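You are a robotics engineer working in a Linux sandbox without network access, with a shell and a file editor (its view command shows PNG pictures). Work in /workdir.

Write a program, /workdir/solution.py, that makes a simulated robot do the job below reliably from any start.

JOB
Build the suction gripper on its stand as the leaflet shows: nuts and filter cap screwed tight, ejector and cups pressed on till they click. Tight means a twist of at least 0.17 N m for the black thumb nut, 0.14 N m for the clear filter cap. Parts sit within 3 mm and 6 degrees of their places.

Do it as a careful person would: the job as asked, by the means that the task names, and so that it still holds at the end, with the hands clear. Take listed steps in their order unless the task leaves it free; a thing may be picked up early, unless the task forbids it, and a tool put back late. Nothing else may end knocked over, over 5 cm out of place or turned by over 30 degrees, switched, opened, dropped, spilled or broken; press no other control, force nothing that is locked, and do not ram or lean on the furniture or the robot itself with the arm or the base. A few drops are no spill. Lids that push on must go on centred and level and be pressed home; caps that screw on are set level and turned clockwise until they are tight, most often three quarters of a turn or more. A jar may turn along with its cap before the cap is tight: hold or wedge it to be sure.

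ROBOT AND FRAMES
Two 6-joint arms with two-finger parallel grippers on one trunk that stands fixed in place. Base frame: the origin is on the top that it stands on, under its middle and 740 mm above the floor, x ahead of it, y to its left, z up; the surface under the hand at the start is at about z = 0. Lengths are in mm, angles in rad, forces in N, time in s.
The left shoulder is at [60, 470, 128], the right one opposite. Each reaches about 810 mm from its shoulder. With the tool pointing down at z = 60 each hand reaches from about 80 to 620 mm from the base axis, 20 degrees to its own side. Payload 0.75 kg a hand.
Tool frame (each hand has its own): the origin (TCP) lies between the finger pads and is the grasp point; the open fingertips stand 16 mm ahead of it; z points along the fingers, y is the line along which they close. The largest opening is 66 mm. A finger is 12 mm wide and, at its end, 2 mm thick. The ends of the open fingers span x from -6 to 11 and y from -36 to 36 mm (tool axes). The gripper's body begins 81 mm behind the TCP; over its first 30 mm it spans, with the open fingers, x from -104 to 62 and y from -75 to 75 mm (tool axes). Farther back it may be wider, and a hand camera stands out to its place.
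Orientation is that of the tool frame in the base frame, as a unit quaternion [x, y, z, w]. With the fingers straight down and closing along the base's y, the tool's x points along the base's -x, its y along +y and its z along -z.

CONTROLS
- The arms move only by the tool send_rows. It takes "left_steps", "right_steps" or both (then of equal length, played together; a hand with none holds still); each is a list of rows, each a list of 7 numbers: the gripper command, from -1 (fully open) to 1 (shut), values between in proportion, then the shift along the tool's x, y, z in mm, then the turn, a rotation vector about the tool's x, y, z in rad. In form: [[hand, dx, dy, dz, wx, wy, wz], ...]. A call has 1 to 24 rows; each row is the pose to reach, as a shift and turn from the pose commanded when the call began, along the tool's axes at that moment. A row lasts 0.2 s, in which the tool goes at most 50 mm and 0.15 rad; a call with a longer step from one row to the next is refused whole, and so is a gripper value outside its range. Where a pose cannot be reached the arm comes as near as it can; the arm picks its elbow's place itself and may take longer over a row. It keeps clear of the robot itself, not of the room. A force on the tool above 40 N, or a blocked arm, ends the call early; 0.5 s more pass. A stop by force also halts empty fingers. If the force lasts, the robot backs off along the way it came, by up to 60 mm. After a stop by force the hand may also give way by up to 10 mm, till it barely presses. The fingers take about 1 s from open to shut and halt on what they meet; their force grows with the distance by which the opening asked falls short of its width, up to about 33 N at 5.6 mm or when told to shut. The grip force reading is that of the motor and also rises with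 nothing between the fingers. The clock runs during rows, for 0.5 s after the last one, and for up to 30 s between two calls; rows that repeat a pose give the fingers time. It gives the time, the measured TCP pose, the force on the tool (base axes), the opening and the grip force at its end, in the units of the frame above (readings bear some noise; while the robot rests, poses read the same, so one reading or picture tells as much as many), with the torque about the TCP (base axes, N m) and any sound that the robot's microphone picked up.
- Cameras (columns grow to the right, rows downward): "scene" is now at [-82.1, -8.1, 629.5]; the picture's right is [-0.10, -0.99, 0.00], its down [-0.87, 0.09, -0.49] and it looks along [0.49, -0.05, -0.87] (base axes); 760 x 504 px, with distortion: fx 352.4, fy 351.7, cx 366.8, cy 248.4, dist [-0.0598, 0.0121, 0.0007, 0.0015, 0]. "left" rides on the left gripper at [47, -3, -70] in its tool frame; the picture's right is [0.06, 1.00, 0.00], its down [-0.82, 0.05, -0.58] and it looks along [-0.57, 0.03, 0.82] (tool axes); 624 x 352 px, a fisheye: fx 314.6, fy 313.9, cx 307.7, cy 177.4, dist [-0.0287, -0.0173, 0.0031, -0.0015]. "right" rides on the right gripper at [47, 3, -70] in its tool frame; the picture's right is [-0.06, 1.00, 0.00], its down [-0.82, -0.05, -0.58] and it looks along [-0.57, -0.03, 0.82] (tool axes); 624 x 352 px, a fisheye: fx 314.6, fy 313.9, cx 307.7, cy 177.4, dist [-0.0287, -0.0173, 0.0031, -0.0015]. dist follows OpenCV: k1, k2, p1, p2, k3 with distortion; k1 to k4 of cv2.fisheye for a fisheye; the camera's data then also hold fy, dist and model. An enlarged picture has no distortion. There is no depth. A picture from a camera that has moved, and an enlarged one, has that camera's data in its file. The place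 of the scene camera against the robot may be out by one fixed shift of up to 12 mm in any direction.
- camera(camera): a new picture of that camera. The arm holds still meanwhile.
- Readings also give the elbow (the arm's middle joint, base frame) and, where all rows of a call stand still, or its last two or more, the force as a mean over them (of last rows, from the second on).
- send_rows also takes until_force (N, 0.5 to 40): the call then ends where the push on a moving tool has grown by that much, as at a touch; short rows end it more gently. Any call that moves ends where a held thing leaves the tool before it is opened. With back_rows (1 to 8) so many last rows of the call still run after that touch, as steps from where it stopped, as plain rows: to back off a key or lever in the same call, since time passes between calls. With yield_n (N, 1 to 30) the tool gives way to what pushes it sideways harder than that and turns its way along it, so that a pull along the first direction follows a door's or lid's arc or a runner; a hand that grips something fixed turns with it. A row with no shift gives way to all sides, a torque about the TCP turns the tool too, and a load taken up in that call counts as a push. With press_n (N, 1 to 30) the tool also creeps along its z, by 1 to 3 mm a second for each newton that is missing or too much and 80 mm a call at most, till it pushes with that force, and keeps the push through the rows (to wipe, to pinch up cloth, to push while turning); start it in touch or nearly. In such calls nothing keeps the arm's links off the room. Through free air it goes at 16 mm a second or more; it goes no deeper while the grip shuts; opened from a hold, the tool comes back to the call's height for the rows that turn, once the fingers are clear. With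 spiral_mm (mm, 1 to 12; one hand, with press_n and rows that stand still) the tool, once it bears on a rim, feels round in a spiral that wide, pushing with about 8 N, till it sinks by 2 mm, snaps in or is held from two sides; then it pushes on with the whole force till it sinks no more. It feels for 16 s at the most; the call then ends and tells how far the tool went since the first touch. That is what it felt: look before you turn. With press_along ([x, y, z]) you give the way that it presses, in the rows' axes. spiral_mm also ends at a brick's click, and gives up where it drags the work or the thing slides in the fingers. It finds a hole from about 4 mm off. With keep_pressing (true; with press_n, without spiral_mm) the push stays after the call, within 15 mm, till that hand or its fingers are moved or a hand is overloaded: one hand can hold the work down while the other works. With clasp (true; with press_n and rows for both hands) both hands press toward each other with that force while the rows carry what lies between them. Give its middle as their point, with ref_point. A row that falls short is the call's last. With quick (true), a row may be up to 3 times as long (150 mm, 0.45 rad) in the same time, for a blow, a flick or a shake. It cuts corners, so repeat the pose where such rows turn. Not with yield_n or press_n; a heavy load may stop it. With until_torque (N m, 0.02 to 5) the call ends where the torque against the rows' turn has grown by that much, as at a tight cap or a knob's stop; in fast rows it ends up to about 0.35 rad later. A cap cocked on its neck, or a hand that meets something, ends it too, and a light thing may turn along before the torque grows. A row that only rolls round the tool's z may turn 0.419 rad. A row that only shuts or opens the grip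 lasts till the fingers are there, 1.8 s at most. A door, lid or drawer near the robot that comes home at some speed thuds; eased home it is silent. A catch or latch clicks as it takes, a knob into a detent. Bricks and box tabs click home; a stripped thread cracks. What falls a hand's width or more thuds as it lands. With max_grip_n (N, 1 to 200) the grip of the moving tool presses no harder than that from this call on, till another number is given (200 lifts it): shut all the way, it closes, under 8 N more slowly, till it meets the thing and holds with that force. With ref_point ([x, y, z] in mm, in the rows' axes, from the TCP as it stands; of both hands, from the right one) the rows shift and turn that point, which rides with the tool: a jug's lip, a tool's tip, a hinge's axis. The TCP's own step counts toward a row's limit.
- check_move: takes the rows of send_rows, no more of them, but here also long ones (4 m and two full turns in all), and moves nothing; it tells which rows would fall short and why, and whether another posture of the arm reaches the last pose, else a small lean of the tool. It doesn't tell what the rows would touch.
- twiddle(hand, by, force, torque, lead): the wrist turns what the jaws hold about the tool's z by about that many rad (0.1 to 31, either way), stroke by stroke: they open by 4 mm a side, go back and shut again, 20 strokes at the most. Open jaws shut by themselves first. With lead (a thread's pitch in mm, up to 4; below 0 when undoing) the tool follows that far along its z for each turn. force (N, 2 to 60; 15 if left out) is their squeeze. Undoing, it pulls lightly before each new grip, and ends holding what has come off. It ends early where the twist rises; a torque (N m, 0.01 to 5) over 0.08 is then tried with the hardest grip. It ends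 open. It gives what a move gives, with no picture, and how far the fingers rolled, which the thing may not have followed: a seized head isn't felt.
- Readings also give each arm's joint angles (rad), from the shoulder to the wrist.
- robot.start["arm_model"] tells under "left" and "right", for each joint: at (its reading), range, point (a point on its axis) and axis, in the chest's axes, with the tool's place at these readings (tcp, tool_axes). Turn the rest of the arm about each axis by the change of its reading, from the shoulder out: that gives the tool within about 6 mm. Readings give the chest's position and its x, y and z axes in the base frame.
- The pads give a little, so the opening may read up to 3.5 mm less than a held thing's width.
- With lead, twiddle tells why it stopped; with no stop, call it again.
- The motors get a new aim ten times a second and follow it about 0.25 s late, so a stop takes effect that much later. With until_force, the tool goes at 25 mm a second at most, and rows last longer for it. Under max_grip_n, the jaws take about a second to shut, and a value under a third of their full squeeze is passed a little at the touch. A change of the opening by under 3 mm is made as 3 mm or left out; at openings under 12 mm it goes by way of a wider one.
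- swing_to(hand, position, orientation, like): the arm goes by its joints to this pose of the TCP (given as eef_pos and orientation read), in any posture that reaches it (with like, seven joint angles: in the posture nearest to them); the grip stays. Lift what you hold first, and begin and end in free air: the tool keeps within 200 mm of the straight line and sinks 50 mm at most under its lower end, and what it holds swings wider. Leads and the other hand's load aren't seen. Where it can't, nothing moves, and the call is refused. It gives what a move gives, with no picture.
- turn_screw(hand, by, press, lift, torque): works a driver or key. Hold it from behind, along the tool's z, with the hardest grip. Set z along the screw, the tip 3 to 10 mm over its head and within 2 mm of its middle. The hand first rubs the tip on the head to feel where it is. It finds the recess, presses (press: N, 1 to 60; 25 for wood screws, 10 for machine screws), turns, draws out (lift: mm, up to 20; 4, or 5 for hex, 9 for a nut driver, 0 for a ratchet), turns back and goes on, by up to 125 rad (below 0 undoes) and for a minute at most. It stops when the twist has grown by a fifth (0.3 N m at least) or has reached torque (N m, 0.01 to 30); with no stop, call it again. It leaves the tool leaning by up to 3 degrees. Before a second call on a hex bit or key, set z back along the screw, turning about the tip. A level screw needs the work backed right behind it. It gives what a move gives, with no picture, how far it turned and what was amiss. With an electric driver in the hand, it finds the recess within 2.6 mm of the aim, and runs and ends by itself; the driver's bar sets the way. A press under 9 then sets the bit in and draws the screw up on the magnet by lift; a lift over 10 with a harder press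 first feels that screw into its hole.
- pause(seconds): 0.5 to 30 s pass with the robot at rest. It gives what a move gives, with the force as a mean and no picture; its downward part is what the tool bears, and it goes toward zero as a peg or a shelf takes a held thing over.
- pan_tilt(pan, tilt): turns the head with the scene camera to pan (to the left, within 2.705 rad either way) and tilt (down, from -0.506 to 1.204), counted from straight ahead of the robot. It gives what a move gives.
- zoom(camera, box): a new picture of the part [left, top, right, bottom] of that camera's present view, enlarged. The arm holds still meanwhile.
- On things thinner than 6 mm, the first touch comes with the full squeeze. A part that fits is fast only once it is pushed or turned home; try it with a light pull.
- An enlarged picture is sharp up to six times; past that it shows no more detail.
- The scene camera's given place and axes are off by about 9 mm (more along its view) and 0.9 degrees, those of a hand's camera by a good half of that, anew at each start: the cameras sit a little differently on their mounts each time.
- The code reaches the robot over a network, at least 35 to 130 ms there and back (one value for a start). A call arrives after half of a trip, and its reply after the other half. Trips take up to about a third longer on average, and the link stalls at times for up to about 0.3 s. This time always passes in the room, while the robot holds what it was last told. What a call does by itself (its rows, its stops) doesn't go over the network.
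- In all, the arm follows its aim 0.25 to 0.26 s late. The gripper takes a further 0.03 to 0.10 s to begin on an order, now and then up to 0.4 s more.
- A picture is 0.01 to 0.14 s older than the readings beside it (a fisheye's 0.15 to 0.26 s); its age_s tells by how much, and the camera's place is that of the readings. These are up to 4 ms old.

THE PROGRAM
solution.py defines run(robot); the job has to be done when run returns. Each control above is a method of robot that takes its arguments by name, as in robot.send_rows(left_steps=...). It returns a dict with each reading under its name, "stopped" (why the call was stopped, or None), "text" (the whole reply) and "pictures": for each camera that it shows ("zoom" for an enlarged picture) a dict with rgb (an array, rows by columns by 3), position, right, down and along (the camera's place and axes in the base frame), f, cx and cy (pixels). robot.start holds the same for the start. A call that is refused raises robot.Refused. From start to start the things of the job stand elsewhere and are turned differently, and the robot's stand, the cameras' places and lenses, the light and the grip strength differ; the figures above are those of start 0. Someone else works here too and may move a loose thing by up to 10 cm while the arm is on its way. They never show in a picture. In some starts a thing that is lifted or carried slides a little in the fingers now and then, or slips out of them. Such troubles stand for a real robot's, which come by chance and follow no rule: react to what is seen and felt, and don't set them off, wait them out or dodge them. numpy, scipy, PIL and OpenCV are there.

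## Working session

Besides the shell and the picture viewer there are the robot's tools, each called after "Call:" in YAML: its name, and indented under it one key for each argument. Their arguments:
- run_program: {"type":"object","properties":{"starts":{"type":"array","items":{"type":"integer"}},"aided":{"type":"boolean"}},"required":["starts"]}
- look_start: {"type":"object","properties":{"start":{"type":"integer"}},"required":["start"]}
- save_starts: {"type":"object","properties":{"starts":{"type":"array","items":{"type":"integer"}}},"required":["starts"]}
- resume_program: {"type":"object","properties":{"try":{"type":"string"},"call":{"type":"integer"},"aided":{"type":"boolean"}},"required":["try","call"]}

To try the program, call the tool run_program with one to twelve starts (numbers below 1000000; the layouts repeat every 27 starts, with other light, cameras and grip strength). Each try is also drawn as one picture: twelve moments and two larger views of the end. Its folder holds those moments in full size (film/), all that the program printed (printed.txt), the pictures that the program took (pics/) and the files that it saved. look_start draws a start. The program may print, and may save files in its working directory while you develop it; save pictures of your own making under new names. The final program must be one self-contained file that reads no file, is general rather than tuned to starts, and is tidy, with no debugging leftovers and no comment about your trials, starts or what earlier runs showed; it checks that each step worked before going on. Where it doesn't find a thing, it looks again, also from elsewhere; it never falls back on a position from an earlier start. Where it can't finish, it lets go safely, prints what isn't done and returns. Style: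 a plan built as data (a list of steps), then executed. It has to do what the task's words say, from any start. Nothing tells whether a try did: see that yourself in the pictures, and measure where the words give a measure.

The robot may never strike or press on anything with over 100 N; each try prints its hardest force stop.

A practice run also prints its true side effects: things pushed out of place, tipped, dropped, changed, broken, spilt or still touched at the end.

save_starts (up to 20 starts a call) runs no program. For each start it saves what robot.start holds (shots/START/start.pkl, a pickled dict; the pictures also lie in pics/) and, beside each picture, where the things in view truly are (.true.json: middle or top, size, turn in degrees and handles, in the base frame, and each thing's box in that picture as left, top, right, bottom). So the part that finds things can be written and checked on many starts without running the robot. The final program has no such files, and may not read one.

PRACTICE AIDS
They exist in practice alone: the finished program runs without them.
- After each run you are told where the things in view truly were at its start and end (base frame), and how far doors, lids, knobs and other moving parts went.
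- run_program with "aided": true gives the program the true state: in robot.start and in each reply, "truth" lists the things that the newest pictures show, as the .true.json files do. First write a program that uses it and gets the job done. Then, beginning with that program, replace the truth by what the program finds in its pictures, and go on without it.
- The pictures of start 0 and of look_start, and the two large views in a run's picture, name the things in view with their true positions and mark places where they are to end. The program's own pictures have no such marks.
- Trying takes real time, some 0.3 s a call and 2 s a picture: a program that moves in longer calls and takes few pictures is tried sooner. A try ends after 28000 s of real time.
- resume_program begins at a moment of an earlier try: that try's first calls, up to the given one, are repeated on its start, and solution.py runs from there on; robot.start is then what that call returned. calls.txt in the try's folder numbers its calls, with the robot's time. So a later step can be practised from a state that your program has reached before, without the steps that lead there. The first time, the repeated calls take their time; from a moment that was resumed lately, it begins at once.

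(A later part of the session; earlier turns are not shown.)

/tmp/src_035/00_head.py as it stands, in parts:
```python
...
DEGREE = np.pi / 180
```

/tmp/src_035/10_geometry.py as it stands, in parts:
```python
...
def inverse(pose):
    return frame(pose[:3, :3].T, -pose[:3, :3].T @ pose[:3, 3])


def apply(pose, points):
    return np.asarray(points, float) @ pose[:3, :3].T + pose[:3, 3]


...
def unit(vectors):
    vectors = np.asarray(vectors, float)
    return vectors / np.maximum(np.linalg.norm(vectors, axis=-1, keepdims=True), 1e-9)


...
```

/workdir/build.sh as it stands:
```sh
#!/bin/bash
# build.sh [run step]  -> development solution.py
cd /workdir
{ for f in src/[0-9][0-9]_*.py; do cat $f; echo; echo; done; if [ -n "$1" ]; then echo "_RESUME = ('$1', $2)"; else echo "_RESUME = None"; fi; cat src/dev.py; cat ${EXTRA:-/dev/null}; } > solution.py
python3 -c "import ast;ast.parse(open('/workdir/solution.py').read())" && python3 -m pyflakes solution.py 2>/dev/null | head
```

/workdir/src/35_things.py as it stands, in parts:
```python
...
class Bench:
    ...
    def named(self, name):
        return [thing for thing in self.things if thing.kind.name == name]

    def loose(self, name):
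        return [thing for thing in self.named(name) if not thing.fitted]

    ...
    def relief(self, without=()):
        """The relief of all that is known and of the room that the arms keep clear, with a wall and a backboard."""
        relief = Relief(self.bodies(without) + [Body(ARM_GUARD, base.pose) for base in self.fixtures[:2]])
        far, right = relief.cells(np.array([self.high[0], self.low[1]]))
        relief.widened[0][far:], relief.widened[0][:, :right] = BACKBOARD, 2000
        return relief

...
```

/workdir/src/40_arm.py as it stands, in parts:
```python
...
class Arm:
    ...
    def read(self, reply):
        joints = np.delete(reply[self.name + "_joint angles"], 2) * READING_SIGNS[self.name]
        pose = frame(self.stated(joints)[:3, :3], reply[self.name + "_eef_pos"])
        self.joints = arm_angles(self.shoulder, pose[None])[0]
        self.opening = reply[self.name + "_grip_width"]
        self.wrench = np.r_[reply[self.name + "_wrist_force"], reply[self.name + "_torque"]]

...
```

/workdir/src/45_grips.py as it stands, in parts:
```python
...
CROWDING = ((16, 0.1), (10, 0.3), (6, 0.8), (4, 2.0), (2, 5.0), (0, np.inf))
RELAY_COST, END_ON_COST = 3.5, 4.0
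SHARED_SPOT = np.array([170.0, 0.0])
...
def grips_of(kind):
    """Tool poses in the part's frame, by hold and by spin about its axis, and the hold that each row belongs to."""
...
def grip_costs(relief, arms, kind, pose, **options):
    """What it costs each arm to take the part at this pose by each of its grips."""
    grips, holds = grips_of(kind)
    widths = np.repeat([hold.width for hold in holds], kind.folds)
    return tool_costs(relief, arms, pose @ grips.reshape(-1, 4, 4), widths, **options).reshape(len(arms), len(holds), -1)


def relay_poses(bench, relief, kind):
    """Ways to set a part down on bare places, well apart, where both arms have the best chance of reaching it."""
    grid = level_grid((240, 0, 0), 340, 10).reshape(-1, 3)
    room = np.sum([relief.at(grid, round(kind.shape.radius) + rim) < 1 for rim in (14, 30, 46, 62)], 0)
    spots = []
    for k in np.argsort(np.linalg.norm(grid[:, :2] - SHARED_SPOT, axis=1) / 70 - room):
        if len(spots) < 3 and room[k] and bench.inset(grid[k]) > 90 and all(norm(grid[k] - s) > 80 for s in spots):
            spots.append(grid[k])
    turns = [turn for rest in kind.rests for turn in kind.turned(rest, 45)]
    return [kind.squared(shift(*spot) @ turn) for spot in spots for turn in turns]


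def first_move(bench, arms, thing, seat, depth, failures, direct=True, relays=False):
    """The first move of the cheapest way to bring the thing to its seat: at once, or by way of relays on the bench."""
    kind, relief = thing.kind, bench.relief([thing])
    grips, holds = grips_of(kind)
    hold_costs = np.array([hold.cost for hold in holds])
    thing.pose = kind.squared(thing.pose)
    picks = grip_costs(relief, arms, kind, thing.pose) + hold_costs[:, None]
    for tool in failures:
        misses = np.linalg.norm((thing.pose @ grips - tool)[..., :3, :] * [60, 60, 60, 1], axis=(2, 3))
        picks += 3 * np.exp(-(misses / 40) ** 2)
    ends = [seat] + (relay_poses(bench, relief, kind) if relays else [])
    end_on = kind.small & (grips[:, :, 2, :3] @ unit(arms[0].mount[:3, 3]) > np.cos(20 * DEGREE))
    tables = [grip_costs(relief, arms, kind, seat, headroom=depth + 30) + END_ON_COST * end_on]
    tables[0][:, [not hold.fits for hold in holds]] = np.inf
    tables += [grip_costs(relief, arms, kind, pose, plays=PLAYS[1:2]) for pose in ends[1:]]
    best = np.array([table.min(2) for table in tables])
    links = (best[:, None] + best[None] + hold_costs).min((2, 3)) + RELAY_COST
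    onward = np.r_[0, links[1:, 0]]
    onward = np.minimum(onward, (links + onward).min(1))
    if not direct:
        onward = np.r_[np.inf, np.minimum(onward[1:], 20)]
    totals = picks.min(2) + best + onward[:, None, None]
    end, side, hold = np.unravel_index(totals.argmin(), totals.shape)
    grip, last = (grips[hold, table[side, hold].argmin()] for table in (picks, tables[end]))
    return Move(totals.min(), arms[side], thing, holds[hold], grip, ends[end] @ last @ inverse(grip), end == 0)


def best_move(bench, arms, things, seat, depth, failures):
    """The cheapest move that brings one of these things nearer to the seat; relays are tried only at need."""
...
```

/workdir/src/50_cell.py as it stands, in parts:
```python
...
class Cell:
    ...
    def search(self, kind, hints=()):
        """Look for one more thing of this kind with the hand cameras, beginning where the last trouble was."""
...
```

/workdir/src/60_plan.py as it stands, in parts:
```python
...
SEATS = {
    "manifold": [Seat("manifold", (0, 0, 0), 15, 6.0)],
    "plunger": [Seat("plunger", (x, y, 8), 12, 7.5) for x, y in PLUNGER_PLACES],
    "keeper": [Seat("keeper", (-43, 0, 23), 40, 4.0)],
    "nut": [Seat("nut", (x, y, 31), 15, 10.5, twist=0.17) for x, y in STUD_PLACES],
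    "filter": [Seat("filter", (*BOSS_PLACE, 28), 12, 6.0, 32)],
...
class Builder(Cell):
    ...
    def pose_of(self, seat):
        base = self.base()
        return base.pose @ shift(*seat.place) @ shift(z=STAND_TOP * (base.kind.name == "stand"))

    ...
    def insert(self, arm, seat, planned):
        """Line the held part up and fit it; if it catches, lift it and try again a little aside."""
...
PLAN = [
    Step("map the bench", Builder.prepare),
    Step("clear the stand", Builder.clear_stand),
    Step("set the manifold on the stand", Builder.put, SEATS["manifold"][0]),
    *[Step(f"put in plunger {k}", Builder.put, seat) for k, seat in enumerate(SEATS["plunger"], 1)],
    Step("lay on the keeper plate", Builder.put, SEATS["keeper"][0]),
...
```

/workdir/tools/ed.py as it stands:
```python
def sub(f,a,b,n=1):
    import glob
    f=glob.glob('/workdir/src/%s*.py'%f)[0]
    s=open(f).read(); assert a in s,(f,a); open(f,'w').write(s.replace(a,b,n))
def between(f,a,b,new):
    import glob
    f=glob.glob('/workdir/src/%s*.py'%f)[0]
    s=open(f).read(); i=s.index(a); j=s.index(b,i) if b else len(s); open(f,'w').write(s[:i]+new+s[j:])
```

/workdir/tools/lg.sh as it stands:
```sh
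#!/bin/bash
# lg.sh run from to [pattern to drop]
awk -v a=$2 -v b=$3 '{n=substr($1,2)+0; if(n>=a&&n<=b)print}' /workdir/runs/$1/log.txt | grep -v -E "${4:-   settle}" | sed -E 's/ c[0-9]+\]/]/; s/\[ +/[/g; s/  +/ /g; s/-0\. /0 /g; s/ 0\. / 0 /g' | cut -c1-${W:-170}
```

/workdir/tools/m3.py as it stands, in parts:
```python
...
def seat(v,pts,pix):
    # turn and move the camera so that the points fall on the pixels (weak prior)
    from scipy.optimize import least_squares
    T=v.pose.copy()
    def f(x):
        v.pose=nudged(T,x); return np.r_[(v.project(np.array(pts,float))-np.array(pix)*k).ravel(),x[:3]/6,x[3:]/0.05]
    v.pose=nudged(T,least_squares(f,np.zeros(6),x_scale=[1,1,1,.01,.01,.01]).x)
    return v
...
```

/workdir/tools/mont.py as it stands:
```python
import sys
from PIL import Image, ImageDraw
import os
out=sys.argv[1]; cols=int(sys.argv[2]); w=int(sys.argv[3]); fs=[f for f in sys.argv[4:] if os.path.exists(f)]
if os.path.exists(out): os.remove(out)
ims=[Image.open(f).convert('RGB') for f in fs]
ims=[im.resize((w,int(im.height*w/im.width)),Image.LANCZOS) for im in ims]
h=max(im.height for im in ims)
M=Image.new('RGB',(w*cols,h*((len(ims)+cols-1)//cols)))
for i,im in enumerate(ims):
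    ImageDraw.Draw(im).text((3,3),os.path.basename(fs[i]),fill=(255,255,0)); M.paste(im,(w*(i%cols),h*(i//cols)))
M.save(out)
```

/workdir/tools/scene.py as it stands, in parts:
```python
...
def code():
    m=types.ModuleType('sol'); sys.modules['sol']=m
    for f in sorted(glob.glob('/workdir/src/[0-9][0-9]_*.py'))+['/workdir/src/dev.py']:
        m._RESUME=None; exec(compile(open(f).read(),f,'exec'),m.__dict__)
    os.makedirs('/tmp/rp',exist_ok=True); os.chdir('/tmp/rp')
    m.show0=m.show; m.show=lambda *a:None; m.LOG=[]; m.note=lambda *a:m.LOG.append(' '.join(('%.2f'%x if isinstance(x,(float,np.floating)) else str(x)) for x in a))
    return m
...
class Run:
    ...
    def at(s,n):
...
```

```bash
cd /workdir; tools/lg.sh 037_start55 596 682 "settle|  move|refind|at grip|  lower" | cut -c1-140 | grep -v "localise 0.[6-9]" | head -70; cd runs/037_start55/dbg; ls | awk -F_ '$1>=596 && $1<=682' | tr '\n' ' ';  python3 /workdir/tools/mont.py /tmp/a.png 3 520 0596* 0602* 0609* 0623* 0647* 0680*
```

```text
[596 1052s] held ejector [63.9] [0.6 0.7 -0.2 0.6 0.1 -0.6] TRUE+1.8,-0.9,-1.2/t90~88
[600 1062s] follow ejector 0.96 [96.6] 38.90
[600 1062s] line up [0.2 3.2 43.5 0.2 -0.5 0.3] TRUE-1.0,-0.1,-0.4/t2~0
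[602 1065s] sketch lost 0.61 [62. 62. 62.]
[602 1065s] held ejector [60.] [0. 0.2 0 0.4 0 -0.5] TRUE+0.2,-0.5,-1.5/t2~0
[602 1065s] line up [-0.4 -0.9 18.6 0.5 0.2 -0.2] TRUE-0.7,+0.2,-1.5/t2~0
[604 1068s] follow ejector 0.89 [88.3] 38.90
[604 1068s] line up [-0.2 0.8 13.1 -0.2 -0.1 -0.2] TRUE-0.7,+0.1,-1.0/t2~0
[609 1072s] sketch lost 0.37 [41.2 41.2 41.2]
[609 1072s] held ejector [41.3] [-0.5 -1.1 0 0.4 1.2 0.5] TRUE+1.2,+0.5,-0.0/t0~2
[609 1072s] seen ejector [-0.9 -0.3 6.1 1.9 1.3 0.3] TRUE+0.3,+1.2,-0.0/t0~2
[609 1072s] INJECT free lift
[612 1078s] follow ejector 1.11 [114.] 38.90
[612 1078s] seen ejector [1.4 1.6 19.2 2.1 1.6 0.9] TRUE-0.1,+2.4,-0.1/t0~2
[612 1078s] trial lift 13.40 lag 0.36 True
[613 1078s] follow ejector 1.10 [114.] 38.90
[613 1078s] line up [1.4 0.8 19.4 2.1 1.5 0.9] TRUE-0.1,+3.3,-0.3/t0~2
[617 1085s] follow ejector 1.04 [104.9] 38.90
[617 1085s] line up [0.4 1.6 15.1 0.1 -0.2 0 ] TRUE-0.2,+1.5,-1.0/t3~0
[619 1088s] follow ejector 1.11 [109.4] 38.90
[619 1088s] line up [0.8 -0.4 13.1 0 -0.1 0 ] TRUE+0.3,+1.4,-1.0/t3~0
[623 1092s] follow ejector 0.82 [82.1 86.6 86.6] 38.90
[623 1092s] seen ejector [0.9 -0.3 8. 0.7 -0.3 0.3] TRUE+0.3,+1.7,+0.1/t2~0
[625 1095s] press 8 [-1. -0.7 8.4] [0. 0.1 0 -0.1 -0.3 0.1] 38.90 
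[626 1097s] press 12 [-0.6 -0.1 12.2] [-0.4 -0.1 -0.3 0.1 -1. 0.5] 38.90 
[627 1099s] press 16 [1.1 0 15.3] [-0.2 -0.1 -0.2 -0.1 -0.9 0.4] 38.90 
[628 1101s] press 20 [0.7 6. 16. ] [-0.5 0.1 -0.3 -0.3 -0.9 0.8] 38.90 
[629 1103s] press 24 [-0.4 -2.6 22. ] [-0.7 0.3 -0.5 0.1 -0.9 0.3] 38.90 
[630 1105s] press 28 [-1.5 0.2 28.4] [-0.2 0.1 -0.5 -0.2 -0.1 0 ] 38.90 
[631 1107s] press 32 [-0.9 -0.5 31.5] [-0.4 0.1 -0.9 -0.2 -0.4 0.2] 38.90 
[632 1109s] press 36 [-2.1 0.9 33.3] [-0.2 -0.2 -0.7 -0.2 -0.7 0.3] 38.90 
[633 1111s] press 0 [1.2 -0.5 1.2] [0.1 -0.2 0.2 0 0. 0.2] 38.90 
[634 1111s] follow ejector 0.06 [82.1 77.5 82.1] [0 -0.9 1.5 -1.5 -1.6 -0.6] 38.90
[634 1111s] seen ejector [0.2 -1.4 6. -1.7 -7.1 2.5] TRUE+0.3,+1.7,-0.7/t10~7
[636 1115s] follow ejector 1.07 [118.5] [0.5 1.1 -0.2 2.4 -0.5 -0.3] 38.90
[636 1115s] seen ejector [-2.7 4.7 20.9 1.4 -8.4 2.7] TRUE+0.8,+1.1,-0.5/t10~8
[636 1115s] trial lift 15.04 lag 0.13 True
[637 1115s] held ejector [57.] [0.5 1. 0.1 0.1 -1.3 -0.7] TRUE+1.1,-0.6,-0.7/t10~9
[637 1115s] line up [-1.5 7. 21.2 1.4 -9.7 2. ] TRUE+0.2,+0.1,-0.7/t10~9
[641 1122s] follow ejector 0.79 [77.9 77.9 77.9] 38.90
[641 1122s] line up [0.2 1.5 16.3 0.4 -0.1 0 ] TRUE-0.1,-0.0,-0.2/t2~0
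[643 1125s] follow ejector 0.78 [77.9 77.9 77.9] 38.90
[643 1125s] line up [-0.1 -0.5 12.6 0.1 0 0 ] TRUE+0.2,+0.8,-0.6/t2~0
[647 1129s] sketch lost 0.48 [49.1 54.8 54.8]
[647 1129s] held ejector [63.9] [-0.5 0.6 0.6 0 1. 0.5] TRUE+1.4,-1.0,-0.9/t1~1
[647 1129s] seen ejector [-0.1 -0.2 9. 1.2 1.2 -0.1] TRUE+0.5,-0.2,-0.9/t1~1
[649 1133s] press 8 [-2.7 -1.6 8.2] [0.3 0.1 -0.1 0.1 -0.1 0 ] 38.90 
[650 1135s] press 12 [-0.2 -0.6 12.9] [0.1 0.1 0 0 0.3 -0.2] 38.90 
[651 1137s] press 16 [0.5 2.5 14.9] [-0.2 0 0. 0 -0.4 0.1] 38.90 
[652 1139s] press 20 [1.4 -0.1 19.9] [0.1 0 -0.2 0 0.1 -0.1] 38.90 
[653 1141s] press 24 [-1.3 -1.7 24.6] [0. 0.1 0 -0.1 0 0.1] 38.90 
[654 1143s] press 28 [-0.3 0.8 26.1] [0 0 -0.1 0 -0.1 0.1] 38.90 
[655 1145s] press 32 [1.6 3. 30.5] [-0.3 -0.1 -0.3 0 -0.3 0.2] 38.90 
[656 1147s] press 36 [1.8 5.4 32.9] [0.1 0.2 -0.8 -0.2 -0.3 0 ] 38.90 
[657 1149s] press 0 [-2.2 -2.4 0.7] [-1.2 1.4 1. 0.3 0.1 0.4] 38.90 
[658 1149s] follow ejector 0.30 [83. 83. 86.4] [0.9 -2.4 0.9 -1.8 -0.2 1.5] 38.90
[658 1149s] seen ejector [-0.7 -1.8 9.4 -0.8 -0.4 2.4] TRUE-0.1,+1.4,-0.3/t1~0
[660 1152s] follow ejector 0.77 [86.4 86.4 86.4] [0 1.4 -0.2 2.4 0.1 1.3] 38.90
[660 1152s] seen ejector [0.9 4.9 26.2 2.4 -0.3 4.4] TRUE-0.8,+1.3,-0.1/t1~2
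[660 1152s] trial lift 17.00 lag 0.25 True
[661 1152s] follow ejector 0.87 [89.7] 38.90
[661 1152s] line up [1. 3.6 26.3 2.4 -0.3 4.4] TRUE-0.9,+1.3,-0.2/t1~2
[665 1160s] follow ejector 0.72 [79.7 79.7 79.7] [-0.3 1. 0.1 0.3 0.2 0.5] 38.90
[665 1160s] line up [0.3 2.3 15.7 0.5 0.1 0.4] TRUE-0.3,+0.6,-0.6/t3~0
[668 1165s] follow ejector 0.76 [76.4 76.4 76.4] 38.90
[668 1165s] line up [-0.2 0.8 13.3 0.2 0.1 -0.2] TRUE+0.1,+0.1,-1.3/t3~0
[672 1169s] follow ejector 0.73 [73.1 73.1 73.1] 38.90
[672 1169s] seen ejector [-0.1 1.2 7.9 0.6 0.3 -0.2] TRUE+0.0,+1.0,-0.8/t2~0
[674 1173s] press 8 [-0.4 -0.5 6.8] [-0.2 -0.3 -0.2 0.1 0 0.2] 38.90 
[675 1175s] press 12 [0.2 2.5 13.1] [-0.2 -0.1 -0.4 -0.2 -0.4 0.2] 38.90 
0596_ejector.jpg 0600_held.jpg 0602_ejector.jpg 0604_held.jpg 0609_ejector.jpg 0612_held.jpg 0613_held.jpg 0617_held.jpg 0619_held.jpg 0623_held.jpg 0634_held.jpg 0636_held.jpg 0637_ejector.jpg 0641_held.jpg 0643_held.jpg 0647_ejector.jpg 0658_held.jpg 0660_held.jpg 0661_held.jpg 0665_held.jpg 0668_held.jpg 0672_held.jpg 0680_ejector.jpg 0682_ejector.jpg 
```

View /tmp/a.png

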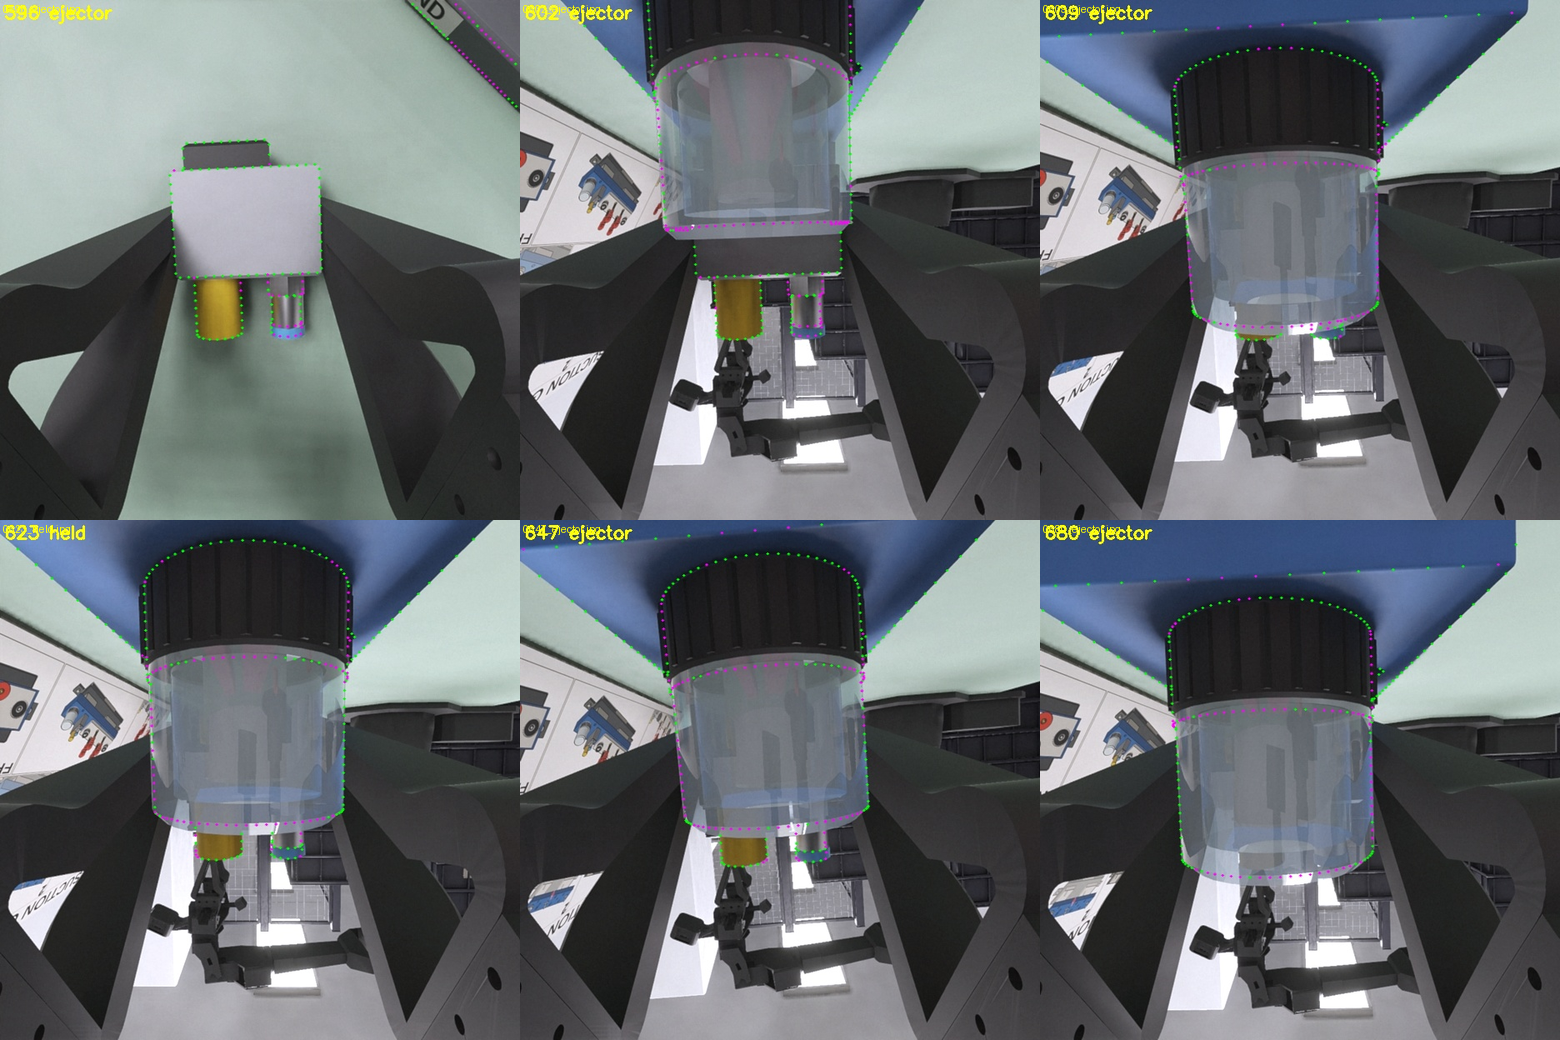

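```bash
cd /workdir; python3 - <<'E'
exec(open('tools/ed.py').read())
sub('45','''    end_on = kind.small & (grips[:, :, 2, :3] @ unit(arms[0].mount[:3, 3]) > np.cos(20 * DEGREE))
    tables = [grip_costs(relief, arms, kind, seat, headroom=depth + 30) + END_ON_COST * end_on]
    tables[0][:, [not hold.fits for hold in holds]] = np.inf
''','''    tables = [grip_costs(relief, arms, kind, seat, headroom=depth + 30) + fitting_costs(relief, arms[0], kind, seat)]
''')
sub('45','''def relay_poses(''','''def fitting_costs(relief, arm, kind, seat):
    """What it costs to fit the part by each grip: it has to be firm, and a small part in clear view, not end on."""
    (grips, holds), eye, middle = grips_of(kind), arm.mount[:, 3], apply(seat, kind.shape.middle)
    end_on = grips[:, :, 2, :3] @ unit(eye[:3]) > np.cos(20 * DEGREE)
    sight_lines = np.linspace(middle, (seat @ grips @ eye)[..., :3], 21)[5:]
    hidden = (relief.at(sight_lines, 2) > sight_lines[..., 2]).any(0)
    return np.where([[hold.fits] for hold in holds], POOR_SIGHT_COST * kind.small * (end_on | hidden), np.inf)


def relay_poses(''')
sub('45','RELAY_COST, END_ON_COST','RELAY_COST, POOR_SIGHT_COST')
E
cat > /tmp/t6.py <<'E'
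import sys,re; sys.path.insert(0,'/workdir/tools')
from scene import *
m=code()
for run in ('035_start55','035_start56','035_start61','035_start63','035_start66'):
    R=Run(m,run); L=open(f'/workdir/runs/{run}/log.txt').read().split('\n'); step=None; done=set()
    for l in L:
        g=re.search(r'STEP (\d+)',l)
        if g: step=int(g[1])
        if ' plan ' in l and step in (8,12,13,15,16,18,19):
            n=min(k for k in R.looks if k>int(l[1:].split()[0])); b,arm,view=R.at(n); seat=m.PLAN[step].seat
            b.seated={m.SEATS['manifold'][0]:b.bench.named('manifold')[0]}
            mv=m.best_move(b.bench,b.arms,b.bench.loose(seat.part),b.pose_of(seat),seat.depth,[])
            old=' '.join(l.split()[3:]); tl=[round(np.degrees(np.arccos(-(p @ mv.grip)[2, 2].clip(-1, 1)))) for p in (mv.thing.pose, mv.destination)]
            if abs(mv.cost-float(old.split()[3]))>0.5: print(run,step,old,'->',mv.arm.name,round(mv.cost,2),mv.final,mv.hold.width,tl)
E
python3 /tmp/t6.py
```

```text
035_start55 18 plan right cup 6.87 [ 296. -136. 10.] final w 14 tilts [28, 60] -> right 8.91 False 27 [2, 2]
035_start56 15 plan right ejector 4.36 [ 242. -409. 9.] final w 40 tilts [38, 53] -> right 6.12 True 40 [30, 60]
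035_start56 15 plan right ejector 4.25 [ 309. -432. 9.] final w 40 tilts [37, 53] -> right 5.16 True 40 [30, 60]
035_start61 15 plan right ejector 7.89 [157. -5. 9.] [ 118. -160. 9.] w 40 tilts [0, 0] -> right 8.64 False 40 [0, 0]
035_start61 15 plan right ejector 3.35 [ 89. -159. 9.] final w 40 tilts [43, 45] -> right 4.15 True 40 [36, 53]
035_start61 15 plan right ejector 3.49 [ 85. -157. 9.] final w 40 tilts [45, 45] -> right 4.24 True 40 [38, 53]
035_start66 15 plan right ejector 4.27 [ 477. -293. 9.] final w 40 tilts [37, 52] -> right 4.98 True 40 [30, 60]
035_start66 15 plan right ejector 4.46 [ 492. -327. 9.] final w 40 tilts [37, 52] -> right 5.02 True 40 [30, 60]
```

```bash
cd /workdir; cat > /tmp/t7.py <<'E'
import sys,re; sys.path.insert(0,'/workdir/tools')
from scene import *
m=code()
for run in ('037_start55','035_start55','035_start56','035_start61','035_start63','035_start66','035_start58','035_start60','035_start64'):
    R=Run(m,run); L=open(f'/workdir/runs/{run}/log.txt').read().split('\n'); step=None; done=set()
    for l in L:
        g=re.search(r'STEP (\d+)',l)
        if g: step=int(g[1])
        if ' plan ' in l and step in (15,) and 'final' in l:
            n=min(k for k in R.looks if k>int(l[1:].split()[0])); b,arm,view=R.at(n); seat=m.PLAN[step].seat
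            b.seated={m.SEATS['manifold'][0]:b.bench.named('manifold')[0]}
            out=[]
            for c in (0,4):
                m.POOR_SIGHT_COST=c
                mv=m.best_move(b.bench,b.arms,b.bench.loose(seat.part),b.pose_of(seat),seat.depth,[])
                tl=[round(np.degrees(np.arccos(-(p @ mv.grip)[2, 2].clip(-1, 1)))) for p in (mv.thing.pose, mv.destination)]
                cam=(m.inverse(b.pose_of(seat))@mv.destination@mv.grip@mv.arm.mount)[:3,3].round()
                out.append(f'{mv.arm.name} {mv.cost:.1f} {mv.final} w{mv.hold.width} d{mv.hold.depth} {tl} cam {cam}')
            print(run,' -> '.join(out))
E
python3 /tmp/t7.py; python3 tools/st.py ejector '03[1345]*'
```

```text
037_start55 right 4.3 True w40 d12 [36, 53] cam [ 44.   4. 118.] -> right 4.9 True w40 d12 [28, 60] cam [ 55.   4. 111.]
035_start55 right 4.1 True w40 d8 [36, 53] cam [99. -4. 39.] -> right 4.4 True w40 d8 [28, 60] cam [ 52.   4. 109.]
035_start56 right 4.3 True w40 d12 [38, 53] cam [93.  2. 38.] -> right 6.1 True w40 d12 [30, 60] cam [ 49.  -2. 105.]
035_start56 right 4.2 True w40 d12 [37, 53] cam [93.  2. 38.] -> right 5.2 True w40 d12 [30, 60] cam [ 49.  -2. 105.]
035_start61 right 3.4 True w40 d12 [43, 45] cam [96. -3. 51.] -> right 4.1 True w40 d12 [36, 53] cam [ 40.   3. 115.]
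035_start61 right 3.5 True w40 d12 [45, 45] cam [96. -3. 51.] -> right 4.2 True w40 d12 [38, 53] cam [ 40.   3. 115.]
035_start63 right 5.5 True w40 d12 [30, 60] cam [ 46.   3. 106.] -> right 5.5 True w40 d12 [30, 60] cam [ 46.   3. 106.]
035_start66 right 4.5 True w40 d12 [38, 52] cam [ 38.  10. 106.] -> right 5.0 True w40 d12 [30, 60] cam [ 48.  10. 100.]
035_start66 right 4.3 True w40 d12 [37, 52] cam [ 89. -10.  39.] -> right 5.0 True w40 d12 [30, 60] cam [ 48.  10. 100.]
035_start66 right 4.4 True w40 d12 [37, 52] cam [ 38.  10. 106.] -> right 5.0 True w40 d12 [30, 60] cam [ 48.  10. 100.]
035_start58 right 4.3 True w40 d12 [43, 45] cam [85. -4. 50.] -> right 6.3 True w40 d12 [28, 60] cam [47.  4. 99.]
035_start60 right 3.4 True w40 d12 [43, 45] cam [89. -5. 47.] -> right 4.9 True w40 d12 [28, 60] cam [ 45.   5. 104.]
035_start64 right 4.0 True w40 d12 [45, 45] cam [ 29.  -2. 118.] -> right 5.0 True w40 d12 [30, 60] cam [ 53.  -2. 108.]
031_start27 594 h7t4 SNAP16 =0 t1
031_start29 531 h7 SNAP28 =2 t2
031_start30 594 TROUBLE | 612 TROUBLE | 636 TROUBLE | 656 TROUBLE | 675 TROUBLE | 693 TROUBLE | 719 h6t3 SNAP16 =2 t2
031_start31 522 h8b3 h5 SNAP24 =1 t1
031_start33 604 h8 SNAP28 =1 t1
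031_start34 
031_start35 1040 TROUBLE | 1053 h-11 h-9b3 h-9 h-7 h-8 h-9 TROUBLE | 1192 h-8 h-4b3 h-7 h-12 h-8 h-11 TROUBLE | 1302 h-6 P h-12b3 h-8b3 h-9 h-9 h-7 h-9 TROUBLE | 1441 h-9 h-10 h-11 h-8 h-8b3 h-7b3 TROUBLE | 1560 h-7 h-11 h-10 h-8 h-9 h-8b3 TROUBLE | 1683 h-7 h-7b3 h-6 P h-12b5 h-6 P h-12 h-7b3 h-7 TROUBLE | 1825 TROUBLE
031_start36 629 h8 SNAP20 =1 t3
031_start37 601 h9 SNAP28 =2 t2
031_start38 750 h8 SNAP16 =1 t1
031_start39 723 h8 SNAP24 =1 t1
031_start40 
033_start57 784 h8b4t3 h6 TROUBLE | 852 h9b3 h8 SNAP20
033_start67 862 h7 TROUBLE | 896 TROUBLE | 909 TROUBLE | 927 TROUBLE | 940 TROUBLE | 953 TROUBLE | 966 TROUBLE | 979 TROUBLE
034_start67 862 h8 TROUBLE | 902 h9 P h10 h9 SNAP24
035_start54 532 h8b3 h8 SNAP20
035_start55 565 h8 SNAP24
035_start56 582 TROUBLE | 595 h8 P h9b3 h8b3 h8 SNAP24
035_start58 525 h6 SNAP16
035_start59 608 h8 SNAP16
035_start60 535 h6 SNAP20
035_start61 551 TROUBLE | 593 h8 SNAP16
035_start62 635 h7 SNAP16
035_start63 562 h8 SNAP20
035_start64 642 h3b3 SNAP20
035_start65 
035_start66 604 h8 SNAP20
```

```bash
cd /workdir; ./build.sh
```

```text
(no output)
```

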